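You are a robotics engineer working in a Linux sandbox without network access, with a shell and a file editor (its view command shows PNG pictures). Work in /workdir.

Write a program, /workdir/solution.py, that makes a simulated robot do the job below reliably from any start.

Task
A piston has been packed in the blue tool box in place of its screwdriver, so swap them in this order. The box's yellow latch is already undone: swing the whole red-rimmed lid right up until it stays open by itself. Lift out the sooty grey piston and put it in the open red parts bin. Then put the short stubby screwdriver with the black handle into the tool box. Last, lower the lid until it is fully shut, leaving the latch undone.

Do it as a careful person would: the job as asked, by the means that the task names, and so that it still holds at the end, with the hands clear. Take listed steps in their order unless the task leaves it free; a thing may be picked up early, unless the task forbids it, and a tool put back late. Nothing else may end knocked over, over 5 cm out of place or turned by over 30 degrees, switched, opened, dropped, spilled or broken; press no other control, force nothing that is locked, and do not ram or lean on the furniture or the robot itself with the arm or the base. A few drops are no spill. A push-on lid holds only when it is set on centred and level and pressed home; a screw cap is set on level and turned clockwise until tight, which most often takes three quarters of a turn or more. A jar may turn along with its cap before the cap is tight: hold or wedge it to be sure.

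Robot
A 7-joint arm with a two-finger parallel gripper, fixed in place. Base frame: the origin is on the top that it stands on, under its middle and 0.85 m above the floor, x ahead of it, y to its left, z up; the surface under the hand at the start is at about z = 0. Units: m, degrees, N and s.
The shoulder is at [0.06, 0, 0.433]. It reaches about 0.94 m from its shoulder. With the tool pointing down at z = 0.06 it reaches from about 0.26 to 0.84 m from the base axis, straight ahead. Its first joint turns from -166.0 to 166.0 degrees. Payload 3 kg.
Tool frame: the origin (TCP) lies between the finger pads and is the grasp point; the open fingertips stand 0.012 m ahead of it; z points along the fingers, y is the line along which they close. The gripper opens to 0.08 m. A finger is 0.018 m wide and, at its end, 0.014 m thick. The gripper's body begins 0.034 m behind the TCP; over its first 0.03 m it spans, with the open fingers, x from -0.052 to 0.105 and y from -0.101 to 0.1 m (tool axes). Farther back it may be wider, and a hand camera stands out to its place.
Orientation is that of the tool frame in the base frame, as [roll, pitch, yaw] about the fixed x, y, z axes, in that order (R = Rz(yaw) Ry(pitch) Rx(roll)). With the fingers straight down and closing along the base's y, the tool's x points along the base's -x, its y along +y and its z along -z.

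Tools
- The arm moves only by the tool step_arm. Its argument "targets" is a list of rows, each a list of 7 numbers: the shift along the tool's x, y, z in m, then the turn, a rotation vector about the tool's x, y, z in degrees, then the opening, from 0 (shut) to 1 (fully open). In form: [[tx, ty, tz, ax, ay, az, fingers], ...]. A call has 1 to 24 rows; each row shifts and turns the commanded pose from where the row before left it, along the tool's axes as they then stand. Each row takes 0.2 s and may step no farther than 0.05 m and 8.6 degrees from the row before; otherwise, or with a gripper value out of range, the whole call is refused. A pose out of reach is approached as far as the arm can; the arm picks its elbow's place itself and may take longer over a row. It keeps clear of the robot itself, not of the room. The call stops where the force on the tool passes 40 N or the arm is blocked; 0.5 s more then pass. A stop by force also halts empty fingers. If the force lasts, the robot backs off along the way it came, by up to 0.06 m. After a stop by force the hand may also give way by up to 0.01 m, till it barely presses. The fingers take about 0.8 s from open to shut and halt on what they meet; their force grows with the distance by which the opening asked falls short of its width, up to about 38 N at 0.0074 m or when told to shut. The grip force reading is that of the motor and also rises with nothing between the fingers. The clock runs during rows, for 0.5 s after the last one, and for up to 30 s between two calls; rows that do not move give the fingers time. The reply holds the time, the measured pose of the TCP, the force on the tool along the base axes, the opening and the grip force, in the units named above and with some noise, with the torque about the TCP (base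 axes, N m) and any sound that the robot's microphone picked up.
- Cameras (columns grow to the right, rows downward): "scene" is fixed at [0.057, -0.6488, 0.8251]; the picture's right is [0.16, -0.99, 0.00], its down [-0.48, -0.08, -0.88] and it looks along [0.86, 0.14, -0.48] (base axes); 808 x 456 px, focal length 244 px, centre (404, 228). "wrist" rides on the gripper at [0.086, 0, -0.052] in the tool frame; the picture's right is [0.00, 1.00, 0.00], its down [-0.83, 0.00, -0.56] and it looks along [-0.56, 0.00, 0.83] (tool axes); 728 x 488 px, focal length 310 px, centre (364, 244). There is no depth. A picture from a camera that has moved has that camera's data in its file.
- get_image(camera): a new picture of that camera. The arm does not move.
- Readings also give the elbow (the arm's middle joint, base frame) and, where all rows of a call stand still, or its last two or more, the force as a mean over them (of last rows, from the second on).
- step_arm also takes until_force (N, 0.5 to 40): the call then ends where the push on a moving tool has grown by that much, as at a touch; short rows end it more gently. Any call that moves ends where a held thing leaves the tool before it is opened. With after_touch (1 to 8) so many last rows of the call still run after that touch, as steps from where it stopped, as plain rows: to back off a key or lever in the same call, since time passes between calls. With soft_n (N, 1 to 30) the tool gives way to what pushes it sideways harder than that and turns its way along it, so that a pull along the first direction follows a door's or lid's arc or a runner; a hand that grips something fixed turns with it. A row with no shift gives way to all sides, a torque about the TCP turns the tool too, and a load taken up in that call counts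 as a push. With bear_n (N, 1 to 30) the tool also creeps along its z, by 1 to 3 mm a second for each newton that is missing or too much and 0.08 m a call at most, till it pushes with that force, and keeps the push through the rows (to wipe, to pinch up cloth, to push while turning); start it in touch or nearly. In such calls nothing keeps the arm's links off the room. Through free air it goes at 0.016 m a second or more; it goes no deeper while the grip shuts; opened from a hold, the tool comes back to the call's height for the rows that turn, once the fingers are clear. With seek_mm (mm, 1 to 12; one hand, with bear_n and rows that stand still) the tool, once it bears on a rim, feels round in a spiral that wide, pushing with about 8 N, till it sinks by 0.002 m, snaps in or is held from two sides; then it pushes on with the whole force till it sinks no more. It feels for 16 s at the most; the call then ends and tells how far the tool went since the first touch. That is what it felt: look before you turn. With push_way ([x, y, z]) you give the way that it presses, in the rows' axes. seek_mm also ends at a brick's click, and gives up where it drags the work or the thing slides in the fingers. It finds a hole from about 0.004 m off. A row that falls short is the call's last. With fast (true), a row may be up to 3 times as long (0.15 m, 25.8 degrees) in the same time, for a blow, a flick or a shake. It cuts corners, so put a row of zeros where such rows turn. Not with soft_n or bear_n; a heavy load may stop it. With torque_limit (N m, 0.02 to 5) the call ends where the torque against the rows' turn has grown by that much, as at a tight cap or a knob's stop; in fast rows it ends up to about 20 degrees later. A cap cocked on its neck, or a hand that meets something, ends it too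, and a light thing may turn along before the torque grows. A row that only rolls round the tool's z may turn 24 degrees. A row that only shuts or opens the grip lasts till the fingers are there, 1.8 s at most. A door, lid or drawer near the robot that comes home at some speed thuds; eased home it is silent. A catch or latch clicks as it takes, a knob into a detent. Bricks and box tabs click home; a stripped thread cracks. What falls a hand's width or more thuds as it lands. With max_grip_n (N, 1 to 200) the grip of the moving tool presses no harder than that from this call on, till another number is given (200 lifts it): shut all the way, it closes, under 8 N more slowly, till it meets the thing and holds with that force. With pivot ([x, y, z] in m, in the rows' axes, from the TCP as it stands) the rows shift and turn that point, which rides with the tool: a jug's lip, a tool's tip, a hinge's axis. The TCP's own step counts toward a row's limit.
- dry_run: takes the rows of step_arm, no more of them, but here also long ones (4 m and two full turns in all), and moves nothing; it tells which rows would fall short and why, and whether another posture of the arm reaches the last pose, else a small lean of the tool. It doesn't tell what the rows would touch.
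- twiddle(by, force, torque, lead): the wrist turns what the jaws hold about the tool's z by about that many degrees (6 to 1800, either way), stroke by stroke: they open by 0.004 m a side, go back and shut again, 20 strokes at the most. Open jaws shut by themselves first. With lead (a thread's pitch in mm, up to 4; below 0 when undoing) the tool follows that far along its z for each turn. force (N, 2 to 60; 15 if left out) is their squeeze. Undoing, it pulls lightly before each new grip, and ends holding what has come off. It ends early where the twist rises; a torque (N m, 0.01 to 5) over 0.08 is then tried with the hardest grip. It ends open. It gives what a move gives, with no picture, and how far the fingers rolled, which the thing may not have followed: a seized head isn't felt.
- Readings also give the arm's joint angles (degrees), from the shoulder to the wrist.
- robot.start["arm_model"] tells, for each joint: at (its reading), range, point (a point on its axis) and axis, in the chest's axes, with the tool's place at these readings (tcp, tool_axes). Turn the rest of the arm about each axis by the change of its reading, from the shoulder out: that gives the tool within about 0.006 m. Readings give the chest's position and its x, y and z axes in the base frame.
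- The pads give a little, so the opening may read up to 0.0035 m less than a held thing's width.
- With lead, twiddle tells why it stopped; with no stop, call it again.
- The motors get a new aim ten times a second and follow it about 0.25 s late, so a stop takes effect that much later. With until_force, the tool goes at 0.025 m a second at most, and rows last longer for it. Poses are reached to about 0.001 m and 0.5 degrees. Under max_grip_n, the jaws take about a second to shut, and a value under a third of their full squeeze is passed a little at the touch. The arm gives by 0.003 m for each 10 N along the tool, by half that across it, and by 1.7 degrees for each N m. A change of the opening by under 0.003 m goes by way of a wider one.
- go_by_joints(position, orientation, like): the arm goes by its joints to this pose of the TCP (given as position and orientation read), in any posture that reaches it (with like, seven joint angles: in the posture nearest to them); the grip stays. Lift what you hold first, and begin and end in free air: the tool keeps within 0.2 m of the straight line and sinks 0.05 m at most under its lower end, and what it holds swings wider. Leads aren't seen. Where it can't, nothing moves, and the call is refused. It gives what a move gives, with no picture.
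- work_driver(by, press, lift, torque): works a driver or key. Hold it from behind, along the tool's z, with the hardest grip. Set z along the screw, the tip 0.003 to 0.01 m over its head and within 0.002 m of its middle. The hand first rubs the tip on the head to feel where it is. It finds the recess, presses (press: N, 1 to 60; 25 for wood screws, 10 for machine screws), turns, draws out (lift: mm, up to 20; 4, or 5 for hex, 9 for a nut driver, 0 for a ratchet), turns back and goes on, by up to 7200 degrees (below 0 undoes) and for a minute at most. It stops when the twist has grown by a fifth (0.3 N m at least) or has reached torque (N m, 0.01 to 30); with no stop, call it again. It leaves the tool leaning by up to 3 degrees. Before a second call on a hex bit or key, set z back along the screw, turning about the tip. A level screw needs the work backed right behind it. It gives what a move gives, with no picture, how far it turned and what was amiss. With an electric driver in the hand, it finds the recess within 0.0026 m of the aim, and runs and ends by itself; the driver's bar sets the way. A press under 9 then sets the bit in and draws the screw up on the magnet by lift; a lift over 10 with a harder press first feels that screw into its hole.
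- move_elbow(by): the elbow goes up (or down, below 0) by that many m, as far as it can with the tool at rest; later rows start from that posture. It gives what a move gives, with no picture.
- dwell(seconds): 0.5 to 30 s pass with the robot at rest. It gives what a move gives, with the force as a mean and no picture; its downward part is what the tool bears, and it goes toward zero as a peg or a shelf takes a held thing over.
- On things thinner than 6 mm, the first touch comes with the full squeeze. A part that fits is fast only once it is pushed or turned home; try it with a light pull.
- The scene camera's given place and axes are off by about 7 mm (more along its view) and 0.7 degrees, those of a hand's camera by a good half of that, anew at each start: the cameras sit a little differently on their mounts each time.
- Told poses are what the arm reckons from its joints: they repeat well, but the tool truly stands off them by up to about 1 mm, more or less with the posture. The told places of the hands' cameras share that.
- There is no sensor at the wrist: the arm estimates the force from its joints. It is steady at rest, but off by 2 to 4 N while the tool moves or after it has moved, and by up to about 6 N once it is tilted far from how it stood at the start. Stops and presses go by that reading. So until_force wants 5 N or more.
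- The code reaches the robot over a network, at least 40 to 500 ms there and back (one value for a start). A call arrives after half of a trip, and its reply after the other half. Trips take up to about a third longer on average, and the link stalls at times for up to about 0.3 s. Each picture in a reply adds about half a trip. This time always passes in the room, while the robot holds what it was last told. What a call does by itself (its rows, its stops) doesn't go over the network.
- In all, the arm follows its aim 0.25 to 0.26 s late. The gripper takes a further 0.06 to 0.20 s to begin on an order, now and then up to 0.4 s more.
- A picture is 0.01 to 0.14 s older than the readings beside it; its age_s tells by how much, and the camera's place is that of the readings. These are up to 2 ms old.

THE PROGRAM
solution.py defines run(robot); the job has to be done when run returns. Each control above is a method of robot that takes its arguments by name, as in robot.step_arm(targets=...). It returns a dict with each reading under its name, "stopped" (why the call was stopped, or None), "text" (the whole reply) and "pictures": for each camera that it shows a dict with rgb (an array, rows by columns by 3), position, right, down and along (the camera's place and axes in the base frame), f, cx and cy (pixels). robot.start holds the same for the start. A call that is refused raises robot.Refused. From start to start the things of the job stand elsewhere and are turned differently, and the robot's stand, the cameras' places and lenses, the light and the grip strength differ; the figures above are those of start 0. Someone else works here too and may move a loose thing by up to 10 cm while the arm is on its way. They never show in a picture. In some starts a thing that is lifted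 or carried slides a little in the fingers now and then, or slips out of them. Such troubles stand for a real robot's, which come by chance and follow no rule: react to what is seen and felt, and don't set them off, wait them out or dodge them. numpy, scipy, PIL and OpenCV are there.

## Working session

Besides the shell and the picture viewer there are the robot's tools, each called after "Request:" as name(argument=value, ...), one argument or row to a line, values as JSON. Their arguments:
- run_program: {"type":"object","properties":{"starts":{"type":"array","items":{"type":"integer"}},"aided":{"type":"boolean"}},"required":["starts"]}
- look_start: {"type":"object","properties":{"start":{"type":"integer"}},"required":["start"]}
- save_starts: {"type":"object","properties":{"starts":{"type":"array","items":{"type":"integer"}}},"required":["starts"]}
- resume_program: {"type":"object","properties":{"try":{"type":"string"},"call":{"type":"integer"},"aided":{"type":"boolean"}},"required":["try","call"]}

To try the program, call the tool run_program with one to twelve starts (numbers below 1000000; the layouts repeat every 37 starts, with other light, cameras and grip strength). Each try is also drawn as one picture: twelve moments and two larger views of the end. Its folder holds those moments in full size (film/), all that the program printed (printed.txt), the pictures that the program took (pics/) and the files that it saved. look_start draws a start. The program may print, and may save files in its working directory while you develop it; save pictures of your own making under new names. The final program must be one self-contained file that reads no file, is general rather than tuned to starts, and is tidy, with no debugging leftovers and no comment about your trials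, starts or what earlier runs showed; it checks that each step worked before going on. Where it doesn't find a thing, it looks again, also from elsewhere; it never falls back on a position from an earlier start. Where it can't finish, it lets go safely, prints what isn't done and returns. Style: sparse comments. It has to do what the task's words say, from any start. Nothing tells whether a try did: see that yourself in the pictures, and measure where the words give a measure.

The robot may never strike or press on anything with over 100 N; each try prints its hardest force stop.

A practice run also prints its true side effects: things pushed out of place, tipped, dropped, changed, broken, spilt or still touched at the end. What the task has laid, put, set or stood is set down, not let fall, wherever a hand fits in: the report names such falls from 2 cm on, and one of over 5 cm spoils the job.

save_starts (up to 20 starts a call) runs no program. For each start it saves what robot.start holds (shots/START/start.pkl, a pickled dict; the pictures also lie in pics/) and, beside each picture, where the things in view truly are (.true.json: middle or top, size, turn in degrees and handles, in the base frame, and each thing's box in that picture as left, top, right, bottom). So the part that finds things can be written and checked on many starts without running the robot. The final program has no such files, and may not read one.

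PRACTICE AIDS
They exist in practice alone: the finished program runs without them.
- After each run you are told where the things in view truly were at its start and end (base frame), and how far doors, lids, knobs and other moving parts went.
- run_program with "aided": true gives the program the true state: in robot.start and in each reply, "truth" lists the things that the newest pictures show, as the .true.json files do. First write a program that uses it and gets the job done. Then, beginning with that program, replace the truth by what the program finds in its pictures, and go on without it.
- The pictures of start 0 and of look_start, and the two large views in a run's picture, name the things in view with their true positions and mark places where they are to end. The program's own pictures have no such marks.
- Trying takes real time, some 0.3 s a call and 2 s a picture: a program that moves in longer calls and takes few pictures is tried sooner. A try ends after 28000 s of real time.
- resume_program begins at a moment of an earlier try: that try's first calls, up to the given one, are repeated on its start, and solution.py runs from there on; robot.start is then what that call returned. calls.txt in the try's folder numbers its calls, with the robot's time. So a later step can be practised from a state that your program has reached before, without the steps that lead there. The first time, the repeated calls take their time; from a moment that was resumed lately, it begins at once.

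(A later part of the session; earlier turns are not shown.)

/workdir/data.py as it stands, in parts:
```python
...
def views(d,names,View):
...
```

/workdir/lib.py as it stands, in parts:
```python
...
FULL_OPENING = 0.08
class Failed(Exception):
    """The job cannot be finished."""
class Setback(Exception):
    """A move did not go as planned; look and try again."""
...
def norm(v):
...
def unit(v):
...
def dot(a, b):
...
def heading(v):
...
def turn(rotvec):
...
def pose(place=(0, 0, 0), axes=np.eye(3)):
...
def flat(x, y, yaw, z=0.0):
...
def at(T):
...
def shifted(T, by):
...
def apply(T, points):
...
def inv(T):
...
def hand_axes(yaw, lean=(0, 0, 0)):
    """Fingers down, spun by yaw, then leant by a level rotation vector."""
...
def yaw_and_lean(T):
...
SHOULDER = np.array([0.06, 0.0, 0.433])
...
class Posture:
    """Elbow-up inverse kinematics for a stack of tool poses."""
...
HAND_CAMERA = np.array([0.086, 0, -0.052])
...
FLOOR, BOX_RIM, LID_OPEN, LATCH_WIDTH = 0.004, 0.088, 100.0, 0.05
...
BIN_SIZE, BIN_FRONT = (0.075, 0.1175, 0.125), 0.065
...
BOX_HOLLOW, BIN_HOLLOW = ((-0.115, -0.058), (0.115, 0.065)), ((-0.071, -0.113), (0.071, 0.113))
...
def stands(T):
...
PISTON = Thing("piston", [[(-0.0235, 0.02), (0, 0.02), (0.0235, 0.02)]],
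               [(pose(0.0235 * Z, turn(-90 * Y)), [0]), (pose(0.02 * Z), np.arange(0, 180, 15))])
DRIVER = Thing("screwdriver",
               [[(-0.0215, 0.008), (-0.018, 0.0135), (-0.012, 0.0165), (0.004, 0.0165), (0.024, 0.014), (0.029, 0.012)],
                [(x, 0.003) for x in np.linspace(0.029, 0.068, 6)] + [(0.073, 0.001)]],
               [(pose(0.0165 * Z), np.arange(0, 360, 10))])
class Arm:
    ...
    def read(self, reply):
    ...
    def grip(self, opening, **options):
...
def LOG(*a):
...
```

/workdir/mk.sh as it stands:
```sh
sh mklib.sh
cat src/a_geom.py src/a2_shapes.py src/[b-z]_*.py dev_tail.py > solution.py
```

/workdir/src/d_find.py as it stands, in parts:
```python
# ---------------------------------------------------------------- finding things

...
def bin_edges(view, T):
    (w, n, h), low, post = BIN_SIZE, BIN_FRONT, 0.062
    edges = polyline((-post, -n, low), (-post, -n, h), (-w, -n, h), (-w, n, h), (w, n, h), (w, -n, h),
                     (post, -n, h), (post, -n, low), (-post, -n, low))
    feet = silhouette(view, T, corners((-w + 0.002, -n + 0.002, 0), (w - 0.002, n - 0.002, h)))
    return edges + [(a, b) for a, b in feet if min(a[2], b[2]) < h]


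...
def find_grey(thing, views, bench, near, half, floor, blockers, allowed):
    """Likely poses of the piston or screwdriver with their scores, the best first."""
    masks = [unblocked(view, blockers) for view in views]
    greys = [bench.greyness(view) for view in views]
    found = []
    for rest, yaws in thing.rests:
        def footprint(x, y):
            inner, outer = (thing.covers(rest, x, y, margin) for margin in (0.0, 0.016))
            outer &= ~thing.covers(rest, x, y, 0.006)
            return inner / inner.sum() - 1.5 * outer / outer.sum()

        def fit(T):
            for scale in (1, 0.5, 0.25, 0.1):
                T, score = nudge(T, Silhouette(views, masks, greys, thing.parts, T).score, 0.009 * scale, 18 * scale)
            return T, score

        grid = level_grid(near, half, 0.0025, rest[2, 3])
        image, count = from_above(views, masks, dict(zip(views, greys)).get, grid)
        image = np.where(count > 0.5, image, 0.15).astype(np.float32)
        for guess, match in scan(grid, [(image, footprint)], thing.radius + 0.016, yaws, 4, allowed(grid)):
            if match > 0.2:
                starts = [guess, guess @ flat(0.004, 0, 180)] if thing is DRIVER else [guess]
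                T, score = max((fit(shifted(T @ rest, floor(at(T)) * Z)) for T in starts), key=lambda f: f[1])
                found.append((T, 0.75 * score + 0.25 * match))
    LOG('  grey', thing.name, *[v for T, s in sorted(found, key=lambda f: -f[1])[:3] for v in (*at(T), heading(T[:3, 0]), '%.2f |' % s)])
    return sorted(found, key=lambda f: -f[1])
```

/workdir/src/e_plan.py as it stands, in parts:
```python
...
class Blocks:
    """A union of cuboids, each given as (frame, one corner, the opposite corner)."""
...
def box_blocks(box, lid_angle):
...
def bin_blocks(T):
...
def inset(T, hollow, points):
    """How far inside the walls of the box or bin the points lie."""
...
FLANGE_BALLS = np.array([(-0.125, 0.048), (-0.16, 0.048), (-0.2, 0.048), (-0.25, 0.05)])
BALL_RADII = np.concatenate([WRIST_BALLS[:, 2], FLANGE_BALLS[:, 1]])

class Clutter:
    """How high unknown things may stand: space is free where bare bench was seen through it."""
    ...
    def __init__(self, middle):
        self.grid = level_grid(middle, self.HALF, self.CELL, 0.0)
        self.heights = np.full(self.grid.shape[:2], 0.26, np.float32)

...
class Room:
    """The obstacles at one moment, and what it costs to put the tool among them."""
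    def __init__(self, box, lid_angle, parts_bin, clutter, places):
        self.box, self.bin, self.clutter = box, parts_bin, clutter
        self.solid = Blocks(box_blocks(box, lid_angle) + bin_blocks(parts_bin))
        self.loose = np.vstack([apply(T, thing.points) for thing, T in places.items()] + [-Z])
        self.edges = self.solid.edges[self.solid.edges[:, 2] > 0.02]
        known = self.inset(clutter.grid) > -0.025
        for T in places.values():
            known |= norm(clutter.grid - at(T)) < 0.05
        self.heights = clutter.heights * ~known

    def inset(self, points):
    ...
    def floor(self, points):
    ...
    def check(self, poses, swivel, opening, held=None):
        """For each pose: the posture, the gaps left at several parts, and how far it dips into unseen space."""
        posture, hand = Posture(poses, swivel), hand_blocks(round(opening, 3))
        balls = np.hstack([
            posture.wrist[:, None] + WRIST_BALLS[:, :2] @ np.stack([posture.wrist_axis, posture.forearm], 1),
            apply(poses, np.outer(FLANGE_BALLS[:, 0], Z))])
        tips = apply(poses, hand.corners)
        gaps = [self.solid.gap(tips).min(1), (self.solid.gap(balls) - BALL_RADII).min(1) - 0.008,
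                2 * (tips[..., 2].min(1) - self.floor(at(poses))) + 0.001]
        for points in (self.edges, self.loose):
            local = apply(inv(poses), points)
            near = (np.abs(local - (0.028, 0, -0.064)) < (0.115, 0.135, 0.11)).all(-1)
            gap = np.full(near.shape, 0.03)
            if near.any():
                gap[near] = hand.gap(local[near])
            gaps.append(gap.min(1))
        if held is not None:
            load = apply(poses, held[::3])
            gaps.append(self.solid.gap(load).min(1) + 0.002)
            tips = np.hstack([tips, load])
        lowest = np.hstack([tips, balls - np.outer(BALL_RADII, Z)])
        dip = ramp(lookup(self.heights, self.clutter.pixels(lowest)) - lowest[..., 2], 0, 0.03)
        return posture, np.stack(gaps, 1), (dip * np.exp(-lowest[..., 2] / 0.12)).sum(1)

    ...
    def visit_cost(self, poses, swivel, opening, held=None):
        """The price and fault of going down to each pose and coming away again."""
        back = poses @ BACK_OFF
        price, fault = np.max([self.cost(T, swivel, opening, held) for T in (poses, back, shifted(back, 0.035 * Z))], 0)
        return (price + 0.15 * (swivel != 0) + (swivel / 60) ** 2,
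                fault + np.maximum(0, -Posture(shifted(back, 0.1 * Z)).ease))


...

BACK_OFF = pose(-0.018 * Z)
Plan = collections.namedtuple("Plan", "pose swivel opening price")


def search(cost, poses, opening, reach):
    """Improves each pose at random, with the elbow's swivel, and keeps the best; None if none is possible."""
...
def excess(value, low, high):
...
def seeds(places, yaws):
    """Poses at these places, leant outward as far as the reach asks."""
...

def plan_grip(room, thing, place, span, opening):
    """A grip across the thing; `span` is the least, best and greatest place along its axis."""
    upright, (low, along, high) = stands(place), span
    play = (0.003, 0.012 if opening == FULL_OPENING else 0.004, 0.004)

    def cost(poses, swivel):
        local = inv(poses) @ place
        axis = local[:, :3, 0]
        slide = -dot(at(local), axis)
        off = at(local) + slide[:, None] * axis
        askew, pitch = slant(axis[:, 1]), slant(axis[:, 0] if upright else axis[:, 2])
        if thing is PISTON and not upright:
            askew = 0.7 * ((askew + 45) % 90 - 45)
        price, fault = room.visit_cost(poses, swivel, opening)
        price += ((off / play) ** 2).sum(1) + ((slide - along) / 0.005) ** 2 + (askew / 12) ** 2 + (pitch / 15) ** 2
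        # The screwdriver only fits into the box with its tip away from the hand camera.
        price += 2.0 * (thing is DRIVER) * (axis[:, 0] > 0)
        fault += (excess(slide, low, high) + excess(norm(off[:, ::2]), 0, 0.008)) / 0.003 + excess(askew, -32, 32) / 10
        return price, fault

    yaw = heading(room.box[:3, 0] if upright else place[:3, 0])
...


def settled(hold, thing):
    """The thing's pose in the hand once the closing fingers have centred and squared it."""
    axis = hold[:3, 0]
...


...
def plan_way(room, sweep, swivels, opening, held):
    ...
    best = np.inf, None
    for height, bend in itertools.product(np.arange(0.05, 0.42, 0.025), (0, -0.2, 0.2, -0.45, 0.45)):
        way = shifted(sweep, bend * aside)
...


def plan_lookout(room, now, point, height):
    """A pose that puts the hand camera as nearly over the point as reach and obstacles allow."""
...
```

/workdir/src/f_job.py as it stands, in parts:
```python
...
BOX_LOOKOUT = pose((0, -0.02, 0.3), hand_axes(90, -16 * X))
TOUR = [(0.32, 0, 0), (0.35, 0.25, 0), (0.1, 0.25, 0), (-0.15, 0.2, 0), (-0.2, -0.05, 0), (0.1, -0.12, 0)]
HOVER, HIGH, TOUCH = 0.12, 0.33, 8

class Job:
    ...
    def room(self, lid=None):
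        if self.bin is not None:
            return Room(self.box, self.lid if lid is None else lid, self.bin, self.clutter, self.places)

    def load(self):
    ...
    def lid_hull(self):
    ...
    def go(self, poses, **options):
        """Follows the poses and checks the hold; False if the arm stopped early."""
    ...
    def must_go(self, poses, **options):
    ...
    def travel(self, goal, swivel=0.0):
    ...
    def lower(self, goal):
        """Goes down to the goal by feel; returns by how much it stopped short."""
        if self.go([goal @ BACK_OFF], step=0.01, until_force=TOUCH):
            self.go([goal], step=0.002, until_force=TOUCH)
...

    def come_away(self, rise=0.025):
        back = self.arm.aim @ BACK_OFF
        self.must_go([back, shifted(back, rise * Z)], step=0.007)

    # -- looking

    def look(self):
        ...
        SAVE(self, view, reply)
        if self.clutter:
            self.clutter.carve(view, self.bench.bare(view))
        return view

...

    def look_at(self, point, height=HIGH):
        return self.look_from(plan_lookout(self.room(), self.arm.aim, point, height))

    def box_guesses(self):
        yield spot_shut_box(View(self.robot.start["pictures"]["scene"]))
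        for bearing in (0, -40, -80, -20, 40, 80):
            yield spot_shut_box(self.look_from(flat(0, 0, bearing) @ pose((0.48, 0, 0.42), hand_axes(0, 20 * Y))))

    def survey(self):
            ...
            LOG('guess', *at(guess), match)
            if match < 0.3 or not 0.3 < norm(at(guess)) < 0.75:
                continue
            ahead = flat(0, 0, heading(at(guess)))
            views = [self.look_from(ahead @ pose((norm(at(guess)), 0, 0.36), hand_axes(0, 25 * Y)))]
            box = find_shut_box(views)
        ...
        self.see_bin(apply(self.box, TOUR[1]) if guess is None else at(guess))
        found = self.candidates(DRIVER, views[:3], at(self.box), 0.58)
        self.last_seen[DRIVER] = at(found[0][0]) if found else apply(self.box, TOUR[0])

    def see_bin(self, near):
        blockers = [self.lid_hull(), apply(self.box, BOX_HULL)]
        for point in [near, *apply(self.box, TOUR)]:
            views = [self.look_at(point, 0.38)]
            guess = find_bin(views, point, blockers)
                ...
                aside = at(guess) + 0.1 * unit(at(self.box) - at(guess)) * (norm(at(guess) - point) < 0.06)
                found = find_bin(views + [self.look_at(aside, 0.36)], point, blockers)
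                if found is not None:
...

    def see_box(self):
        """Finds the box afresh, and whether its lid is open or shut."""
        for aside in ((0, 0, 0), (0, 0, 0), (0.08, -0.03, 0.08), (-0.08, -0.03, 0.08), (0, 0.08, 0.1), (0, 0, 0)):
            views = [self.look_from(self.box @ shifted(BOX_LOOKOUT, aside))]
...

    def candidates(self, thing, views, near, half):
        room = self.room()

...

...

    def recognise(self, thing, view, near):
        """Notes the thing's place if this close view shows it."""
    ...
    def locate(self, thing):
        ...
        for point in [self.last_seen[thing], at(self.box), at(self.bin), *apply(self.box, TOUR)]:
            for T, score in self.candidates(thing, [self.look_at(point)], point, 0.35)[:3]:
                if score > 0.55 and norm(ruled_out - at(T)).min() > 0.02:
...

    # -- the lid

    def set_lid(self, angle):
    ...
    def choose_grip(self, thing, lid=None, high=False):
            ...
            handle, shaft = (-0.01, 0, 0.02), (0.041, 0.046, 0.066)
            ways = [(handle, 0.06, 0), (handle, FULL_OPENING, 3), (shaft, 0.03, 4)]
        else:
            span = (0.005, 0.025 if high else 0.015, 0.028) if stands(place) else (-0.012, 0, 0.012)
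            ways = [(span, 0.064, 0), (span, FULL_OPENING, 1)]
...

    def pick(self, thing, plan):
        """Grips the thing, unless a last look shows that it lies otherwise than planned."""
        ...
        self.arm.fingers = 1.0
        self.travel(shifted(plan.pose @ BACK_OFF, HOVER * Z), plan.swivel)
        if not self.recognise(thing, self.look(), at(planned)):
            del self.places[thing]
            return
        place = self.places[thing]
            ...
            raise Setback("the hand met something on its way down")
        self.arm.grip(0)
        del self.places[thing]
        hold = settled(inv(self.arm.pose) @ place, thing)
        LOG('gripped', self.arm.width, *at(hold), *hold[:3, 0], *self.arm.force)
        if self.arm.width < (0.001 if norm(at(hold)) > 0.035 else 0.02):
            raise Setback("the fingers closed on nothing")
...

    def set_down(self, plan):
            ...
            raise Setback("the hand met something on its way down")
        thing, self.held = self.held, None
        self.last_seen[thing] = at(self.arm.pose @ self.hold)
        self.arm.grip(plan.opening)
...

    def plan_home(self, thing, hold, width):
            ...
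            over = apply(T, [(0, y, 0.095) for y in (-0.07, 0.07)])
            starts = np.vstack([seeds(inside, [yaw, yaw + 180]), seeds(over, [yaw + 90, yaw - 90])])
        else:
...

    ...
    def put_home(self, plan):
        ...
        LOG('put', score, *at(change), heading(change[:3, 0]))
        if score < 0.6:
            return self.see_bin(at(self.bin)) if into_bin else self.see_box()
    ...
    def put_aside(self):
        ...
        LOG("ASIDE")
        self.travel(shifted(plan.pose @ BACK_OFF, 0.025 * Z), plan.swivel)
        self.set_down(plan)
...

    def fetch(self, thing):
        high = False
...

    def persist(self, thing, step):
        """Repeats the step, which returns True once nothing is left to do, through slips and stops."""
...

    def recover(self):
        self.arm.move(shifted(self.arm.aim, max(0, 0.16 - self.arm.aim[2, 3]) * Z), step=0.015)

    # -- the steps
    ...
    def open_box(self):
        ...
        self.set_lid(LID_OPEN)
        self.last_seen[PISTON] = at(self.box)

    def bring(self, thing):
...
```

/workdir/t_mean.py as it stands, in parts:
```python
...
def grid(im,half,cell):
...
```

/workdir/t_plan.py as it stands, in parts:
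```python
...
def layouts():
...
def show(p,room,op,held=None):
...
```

View /workdir/v/m1.png

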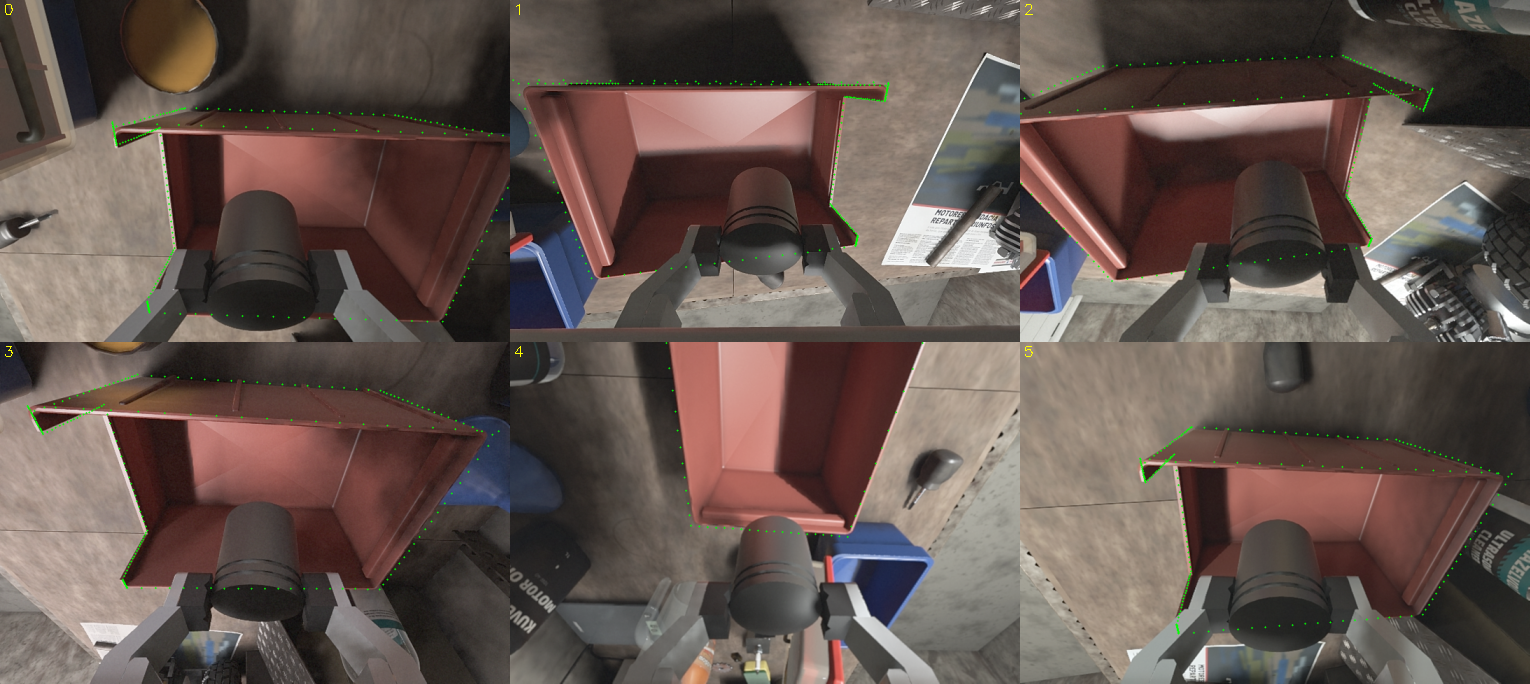

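```bash
cd /workdir && cat > ed.py <<'F'
def ed(f,*pairs):
    p='/workdir/src/'+f;s=open(p).read()
    for a,b in zip(pairs[::2],pairs[1::2]):
        if isinstance(a,tuple):
            i=s.index(a[0]);j=s.index(a[1],i+1) if a[1] else len(s);s=s[:i]+b+s[j:]
        else:
            assert a in s,a
            s=s.replace(a,b)
    open(p,'w').write(s)
F
python - <<'F'
from ed import ed
ed('d_find.py','(-w, n, h), (w, n, h)','(-w, back, h), (w, back, h)','low, post = BIN_SIZE, BIN_FRONT, 0.062','low, post, back = BIN_SIZE, BIN_FRONT, 0.062, 0.115',
'''                found.append((T, 0.75 * score + 0.25 * match))''','''                found.append((T, (0.75 * score + 0.25 * match) * allowed(at(T))))''')
ed('e_plan.py',
'''self.grid.shape[:2], 0.26, np.float32)''','''self.grid.shape[:2], HEADROOM, np.float32)''',
'''BALL_RADII = ''','''HEADROOM = 0.605  # a shelf hangs over the bench
BALL_RADII = ''',
'''        known = self.inset(clutter.grid) > -0.025
''','''        known = (self.inset(clutter.grid) > -0.025) | (apply(inv(box), clutter.grid)[..., 1] < -0.1)
''',
'''self.floor(at(poses))) + 0.001]
''','''self.floor(at(poses))) + 0.001,
                10 * (HEADROOM - (balls[..., 2] + BALL_RADII)[:, [0, 2, -1]].max(1))]
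''',
"(dip * np.exp(-lowest[..., 2] / 0.12)).sum(1)","(dip * (0.1 + np.exp(-lowest[..., 2] / 0.1))).sum(1)",
('''        back = poses @ BACK_OFF
''','''# ------'''),'''        way = [poses] + [hover(poses, rise) for rise in (0, 0.035, 0.075, HOVER)]
        price, fault = self.cost(np.vstack(way), np.tile(swivel, len(way)), opening, held).reshape(2, len(way), -1).max(1)
        return price + 0.15 * (swivel != 0) + (swivel / 60) ** 2, fault + np.maximum(0, -Posture(way[-1]).ease)


''',
'''BACK_OFF = pose(-0.018 * Z)
Plan = collections.namedtuple("Plan", "pose swivel opening price")
''','''HOVER, LOOKOUT_HEIGHT = 0.12, 0.31
Plan = collections.namedtuple("Plan", "pose swivel opening price")


def hover(T, rise=HOVER):
    """The pose drawn back along the fingers and then raised."""
    return shifted(T @ pose(-0.018 * Z), rise * Z)
''',
'''    play = (0.003, 0.012 if opening == FULL_OPENING else 0.004, 0.004)
''','''    play = (0.003, 0.012 if opening == FULL_OPENING else 0.004, 0.004)
    shortfall = 0.003 if on_shaft(along) else 0.007
''',"excess(norm(off[:, ::2]), 0, 0.008)","excess(norm(off[:, ::2]), 0, shortfall)",
'''def plan_grip(''','''def on_shaft(along):
    return along > 0.035


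def plan_grip(''',
'''def settled(''','''def plan_rake(room, place, out):
    """A pose with one open fingertip as far behind the thing, along `out`, as the arm reaches."""
    fingertips = [(0, 0.046, 0.012), (0, -0.046, 0.012)]

    def cost(poses, swivel):
        tips = apply(poses, fingertips) - at(place)
        tip = tips[np.arange(len(tips)), (tips @ out).argmax(1)]
        behind, aside = tip @ out, tip @ np.cross(Z, out)
        price, fault = room.visit_cost(poses, swivel, FULL_OPENING)
        price += ((behind - 0.032) / 0.008) ** 2 + (tip[:, 2] / 0.008) ** 2 + (aside / 0.004) ** 2
        return price, fault + (excess(behind, 0.004, 1) + excess(tip[:, 2], -1, 0.028)) / 0.003

    return search(cost, seeds([at(place) - 0.02 * out + 0.02 * Z], range(0, 360, 15)), FULL_OPENING, 0.007)


def settled(''',
"np.arange(0.05, 0.42, 0.025)","np.arange(0.05, 0.32, 0.025)",
('def plan_lookout',None),'''def plan_lookout(room, now, point):
    """A pose that puts the hand camera as nearly over the point as reach and obstacles allow."""
    spins, short = np.array(list(itertools.product(range(-180, 180, 15), (0, 0.05, 0.1)))).T
    axes = hand_axes(yaw_and_lean(now)[0] + spins) @ turn(np.outer(21 - 120 * short, Y))
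    out = (point - axes @ (HAND_CAMERA - np.outer(short, X))[..., None][..., 0].T.T[..., None]).squeeze() if False else None
'''.split("    out = ")[0]+'''    out = (point - axes @ HAND_CAMERA + short[:, None] * axes[..., 0] - SHOULDER) * [1, 1, 0]
    reach = np.clip(norm(out), 0.3, 0.76 + 0.2 * dot(axes[..., 2], unit(out)))
    poses = pose(SHOULDER * [1, 1, 0] + unit(out) * reach[:, None] + LOOKOUT_HEIGHT * Z, axes)
    price, fault = room.cost(poses, 0, FULL_OPENING, margin=0.035)
    return poses[np.argmin(price + 99 * fault + (np.abs(norm(out) - reach) + short) / 0.05 + np.abs(spins) / 90)]


''',
"        self.solid = Blocks(box_blocks(box, lid_angle) + bin_blocks(parts_bin))","        self.solid = Blocks(box_blocks(box, lid_angle) + bin_blocks(parts_bin))")
ed('f_job.py',
"HOVER, HIGH, TOUCH = 0.12, 0.33, 8","TOUCH = 8",
"TOUR = [(0.32, 0, 0), (0.35, 0.25, 0), (0.1, 0.25, 0), (-0.15, 0.2, 0), (-0.2, -0.05, 0), (0.1, -0.12, 0)]",
"TOUR = [(0.32, 0, 0), (0.28, 0.2, 0), (0.1, 0.22, 0), (-0.12, 0.18, 0), (-0.18, -0.05, 0), (0.1, -0.1, 0)]",
'''        if self.bin is not None:
            return Room(self.box, self.lid if lid is None else lid, self.bin, self.clutter, self.places)''',
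'''        parts_bin = pose(9 * X) if self.bin is None else self.bin
        return Room(self.box, self.lid if lid is None else lid, parts_bin, self.clutter, self.places)''',
"        if self.bin is not None:\n            way","        if self.clutter:\n            way",
"[goal @ BACK_OFF]","[hover(goal, 0)]",
('''        back = self.arm.aim @ BACK_OFF''','    # -- looking'),'''        self.must_go([hover(self.arm.aim, 0), hover(self.arm.aim, rise)], step=0.007)

''',
"shifted(plan.pose @ BACK_OFF, HOVER * Z)","hover(plan.pose)","shifted(plan.pose @ BACK_OFF, 0.025 * Z)","hover(plan.pose, 0.025)",
"point, height=HIGH):","point):","self.arm.aim, point, height))","self.arm.aim, point))",
"(0, -40, -80, -20, 40, 80)","(0, -45, 45)","pose((0.48, 0, 0.42), hand_axes(0, 20 * Y))","pose((0.42, 0, 0.36), hand_axes(0, 5 * Y))",
"0.3 < norm(at(guess)) < 0.75","0.3 < norm(at(guess)) < 0.7","0, 0.36), hand_axes(0, 25 * Y)","0, 0.32), hand_axes(0, 22 * Y)",
"HIGH","LOOKOUT_HEIGHT","self.look_at(point, 0.38)","self.look_at(point)","self.look_at(aside, 0.36)","self.look_at(aside)",
('''        found = self.candidates(DRIVER, views[:3]''','    def see_bin'),'''        self.last_seen = {PISTON: at(self.box), DRIVER: apply(self.box, TOUR[0])}
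        self.recognise(DRIVER, views, at(self.box), 0.58)

''',
"(0.08, -0.03, 0.08), (-0.08, -0.03, 0.08), (0, 0.08, 0.1), (0, 0, 0))","(0.08, -0.03, 0), (-0.08, -0.03, 0), (0, -0.08, 0), (0, 0, 0))",
('    def candidates','    # -- the lid'),'''    def recognise(self, thing, views, near, half):
        """Notes the thing's place if these views show it beyond doubt."""
        def allowed(points):
            free = (norm(points - SHOULDER) < 1.05) & (apply(inv(self.box), points)[..., 1] < 0.38)
            for other, T in self.places.items():
                free &= (norm(points - at(T)) > 0.03) | (other is thing)
            return free

        found = find_grey(thing, views, self.bench, near, half, self.room().floor, [self.lid_hull()], allowed)
        self.places.pop(thing, None)
        if found and found[0][1] > 0.72:
            self.places[thing], self.last_seen[thing] = found[0][0], at(found[0][0])
        return thing in self.places

    def locate(self, thing):
        for aside in ((0, 0, 0), (0.05, -0.05, 0)):
            for point in [self.last_seen[thing], at(self.box), at(self.bin), *apply(self.box, TOUR)]:
                if self.recognise(thing, [self.look_at(point + aside)], point, 0.3):
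                    return
        raise Failed(f"the {thing.name} was not found")

''',
'''        if not self.recognise(thing, self.look(), at(planned)):
            del self.places[thing]
            return''','''        if not self.recognise(thing, [self.look()], at(planned), 0.16):
            return''',
"0.001 if norm(at(hold)) > 0.035 else","0.001 if on_shaft(norm(at(hold))) else",
"(shaft, 0.03, 4)","(shaft, 0.024, 4)","0.025 if high else 0.015, 0.028","0.028 if high else 0.015, 0.028",
'''        thing, self.held = self.held, None
''','''        gap = apply(self.arm.pose, self.load())[:, 2].min() - self.room().floor(at(self.arm.pose))
        if gap > 0.005 and not self.arm.reply["stopped"]:
            self.go([shifted(self.arm.aim, -min(gap, 0.009) * Z)], step=0.001, until_force=TOUCH)
            LOG('FEEL', gap, self.arm.pose[2, 3] - plan.pose[2, 3])
        thing, self.held = self.held, None
''',
"seeds(over, [yaw + 90, yaw - 90])","seeds(over, yaw + np.arange(0, 360, 30))",
"if score < 0.6:","if score < 0.42:",
"        self.last_seen[PISTON] = at(self.box)\n","",
('''    def fetch(''','''    def persist('''),'''    def rake(self, thing):
        """Draws a thing that is too far away to grip nearer with a fingertip."""
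        place = self.places[thing]
        out = unit((at(place) - SHOULDER) * [1, 1, 0])
        plan = norm(at(place) - SHOULDER) > 0.9 and plan_rake(self.room(), place, out)
        if plan:
            LOG('RAKE', plan.price, *apply(inv(flat(*at(place)[:2], heading(out))) @ plan.pose, [(0, 0.046, 0.012), (0, -0.046, 0.012)]).ravel())
            goal = self.approach(thing, plan)
            if goal is not None:
                del self.places[thing]
                self.go([shifted(goal, -0.003 * Z)], step=0.001, until_force=TOUCH)
                self.go([shifted(self.arm.aim, -0.06 * out)], step=0.003, until_force=2 * TOUCH)
                self.must_go([shifted(self.arm.aim, 0.004 * out + 0.04 * Z)], step=0.005)
        return bool(plan)

    def fetch(self, thing):
        high = False
        if thing is PISTON:
            plan = self.plan_home(thing, pose(0.015 * Z, turn(90 * Y)), thing.width)
            high = plan is None or plan.price > 3
        plan = self.choose_grip(thing, LID_OPEN, high)
        if (plan is None or plan.price > 10) and self.rake(thing):
            return
        if plan and thing is DRIVER and not self.lid:
            return self.set_lid(LID_OPEN)
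        if not plan and inset(self.box, BOX_HOLLOW, at(self.places[thing])) < 0:
            plan = self.choose_grip(thing, 0, high)
            if plan and self.lid:
                self.set_lid(0)
        if not plan:
            raise Failed(f"the {thing.name} cannot be gripped where it lies")
        self.pick(thing, plan)

''',
('''    def pick(''','''        self.arm.grip(0)
        del'''),'''    def approach(self, thing, plan):
        """Brings the open fingers to the thing, unless a last look shows that it lies otherwise than planned."""
        planned = self.places[thing]
        self.arm.fingers = 1.0
        self.travel(hover(plan.pose), plan.swivel)
        if not self.recognise(thing, [self.look()], at(planned), 0.16):
            return None
        place = self.places[thing]
        shift, turned = at(place) - at(planned), np.degrees(norm(place[:3, 0] - planned[:3, 0]))
        LOG('pick', thing.name, *shift, turned, *at(place), heading(place[:3, 0]))
        if norm(shift) > 0.004 or stands(place) != stands(planned) or (thing is DRIVER and turned > 5):
            return None
        goal = shifted(plan.pose, shift) if thing is PISTON else place @ inv(planned) @ plan.pose
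        self.arm.grip(plan.opening, max_grip_n=200)
        if self.lower(goal) > 0.005:
            raise Setback("the hand met something on its way down")
        return goal

    def pick(self, thing, plan):
        if self.approach(thing, plan) is None:
            return
        place = self.places[thing]
''',
'''    def recover(self):
''','''    def recover(self):
        self.places.clear()
''')
F
sh mk.sh
cat > t_rake.py <<'F'
from t_plan import *
L=layouts()
for s in map(int,sys.argv[1:]):
    B,N,S=L[s];cl=Clutter(at(B));cl.heights[:]=0;room=Room(B,100,B@flat(.17,.27,0) if N is None else N,cl,{DRIVER:S});out=unit((at(S)-SHOULDER)*[1,1,0]);t=time.time()
    p=plan_rake(room,S,out);print(s,show(p,room,.08),p and (apply(inv(flat(*at(S)[:2], heading(out))) @ p.pose, [(0, 0.046, 0.012), (0, -0.046, 0.012)]).ravel()*1000).round(),round(time.time()-t,1))
    print('    ',*[show(plan_grip(room,DRIVER,S,sp,o),room,o)+' |' for sp,o in(((-.01,0,.02),.06),((.041,.046,.066),.024))])
F
export OMP_NUM_THREADS=1; python t_rake.py 30 14 0 10 & python t_rake.py 18 22 16 23; wait
```

```text
30 c15.0 sw0 yaw30 lean(-14 -18) gap6 [-69.  13.   7.  15.  -1.  41.] 2.2
     NONE | NONE |
14 c0.4 sw-0 yaw67 lean(22 -17) gap7 [-50.  39.   9.  33.  -0.  21.] 2.5
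     c16.6 sw22 yaw-113 lean(21 -19) gap2 | NONE |
0 c5.2 sw-0 yaw92 lean(11 -16) gap5 [-57.  11.   8.  30.  -0.  33.] 2.9
     NONE | c9.8 sw0 yaw131 lean(12 -7) gap3 |
10 c0.7 sw0 yaw100 lean(-8 -11) gap7 [-56. -19.   7.  32.   0.  22.] 2.3
     c6.3 sw-0 yaw123 lean(-12 -17) gap5 | c1.1 sw0 yaw109 lean(3 -11) gap5 |
18 c9.1 sw25 yaw83 lean(20 -20) gap3 [-59.  29.   9.  25.   1.  36.] 2.5
     NONE | c10.5 sw-9 yaw148 lean(7 -13) gap2 |
22 c1.5 sw-0 yaw-89 lean(0 -13) gap7 [ 32.   0.  26. -58.  -1.   5.] 2.6
     c9.3 sw0 yaw129 lean(-5 -18) gap2 | c2.1 sw0 yaw111 lean(5 -13) gap3 |
16 c0.4 sw25 yaw85 lean(36 -8) gap8 [-57.  23.  10.  32.  -1.  18.] 2.7
     c10.0 sw28 yaw-107 lean(37 -14) gap6 | c7.0 sw6 yaw80 lean(23 -9) gap5 |
23 c12.7 sw18 yaw-57 lean(-11 -29) gap3 [ 18.   1.  38. -51. -54.  10.] 2.4
     c28.6 sw29 yaw6 lean(10 -32) gap4 | c6.6 sw38 yaw-14 lean(6 -16) gap3 |
```

```bash
cd /workdir && wc -l src/*.py && cat mk.sh ed.py sm.py dev_tail.py
```

```text
   61 src/a2_shapes.py
  143 src/a_geom.py
   77 src/b_arm.py
  117 src/c_view.py
  274 src/d_find.py
  302 src/e_plan.py
  426 src/f_job.py
 1400 total
sh mklib.sh
cat src/a_geom.py src/a2_shapes.py src/[b-z]_*.py dev_tail.py > solution.py
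def ed(f,*pairs):
    p='/workdir/src/'+f;s=open(p).read()
    for a,b in zip(pairs[::2],pairs[1::2]):
        if isinstance(a,tuple):
            i=s.index(a[0]);j=s.index(a[1],i+1) if a[1] else len(s);s=s[:i]+b+s[j:]
        else:
            assert a in s,a
            s=s.replace(a,b)
    open(p,'w').write(s)
import sys,glob,re,numpy as np
for d in sorted(sum([glob.glob('runs/'+a+'*') for a in sys.argv[1:]],[]),key=lambda d:(d[:8],int(d.split('start')[1]))):
    L=[l.split() for l in open(d+'/log.txt')];out=[];tr={};n=0;last=None;low=1;second=0
    for l in L:
        if len(l)<2: continue
        k=l[1]
        if k=='look': tr={};n=l[2]
        if k=='truth':
            s=' '.join(l);tr[l[3]]=np.array(eval(re.search(r'\[.*\]',s).group())+[float(l[-2])])
        if k=='search': last=l
        if k=='grey':
            sc=[float(l[i-1]) for i,x in enumerate(l) if x=='|']
            if not sc or sc[0]<.75: out.append('%s?%s@%s'%(l[2][0],sc[:1],n))
        if k=='way' and float(l[2])>12: out.append('way%s@%s'%(l[2],n))
        if k=='pick':
            v=np.array(l[3:],float);t=tr.get(l[2])
            out.append('pick-%s@%s'%(l[2][0],n)+('(moved %.0f %.0f°)'%(np.hypot(*v[:2])*1000,v[3]) if np.hypot(*v[:2])>.004 or v[3]>5 else '')+('' if t is None else '[%.1f %.1f %.0f]'%(*(v[4:6]-t[:2])*1000,((v[7]-t[3]+180)%360-180)*(l[2][0]=='s'))))
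        if k=='lowered':
            v=np.array(l[2:],float)
            if np.linalg.norm(v[:3])>.0025: out.append('short(%.0f %.0f %.0f F%.0f %.0f %.0f)'%(*v[:3]*1000,*v[3:]))
        if k=='gripped': out.append('w%.1f'%(float(l[2])*1000))
        if k=='put': out.append('put%s(%.0f %.0f %.1f)'%(l[2][1:4],float(l[3])*1000,float(l[4])*1000,float(l[6])))
        if k=='STOP': out.append('STOP@%s:'%l[0]+' '.join(l[2:])[:70])
        if k=='SETBACK': out.append('SETBACK:'+' '.join(l[2:6]))
        if k.isupper() and k not in('STOP','SETBACK') and len(k)>3: out.append(' '.join(l[1:]))
        if k=='elbow' and l[2]=='refused': out.append('elbowrefused')
    print(d[5:],' '.join(out),open(d+'/printed.txt').read()[-400:].strip())


import pickle as _pk
_N = [0, None]
def LOG(*a):
    with open('log.txt', 'a') as f:
        t = _N[1].arm.reply['clock'] if _N[1] else 0
        print('%.0f' % t, *[('%.4f' % x if abs(x) < 1 else '%.1f' % x) if isinstance(x, (float, np.floating)) else x for x in a], file=f)
def SAVE(job, view, reply):
    _N[0] += 1; _N[1] = job
    LOG('look', _N[0], *at(view.hand), yaw_and_lean(view.hand)[0])
    _pk.dump(dict(pic=reply['pictures']['wrist'], truth=reply.get('truth'), T=view.hand, w=view.width, mount=job.mount, held=view.held, box=job.box, bin=job.bin, lid=job.lid, tone=job.bench and job.bench.tone), open('p%d.pkl' % _N[0], 'wb'))
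    for t in reply.get('truth') or []:
        if t['name'] in ('stubby screwdriver', 'piston') or 'piston' in t['name']:
            LOG('   truth', t['name'], t.get('handles', [t['centre']])[0], t['yaw'], t['tilt'])
```

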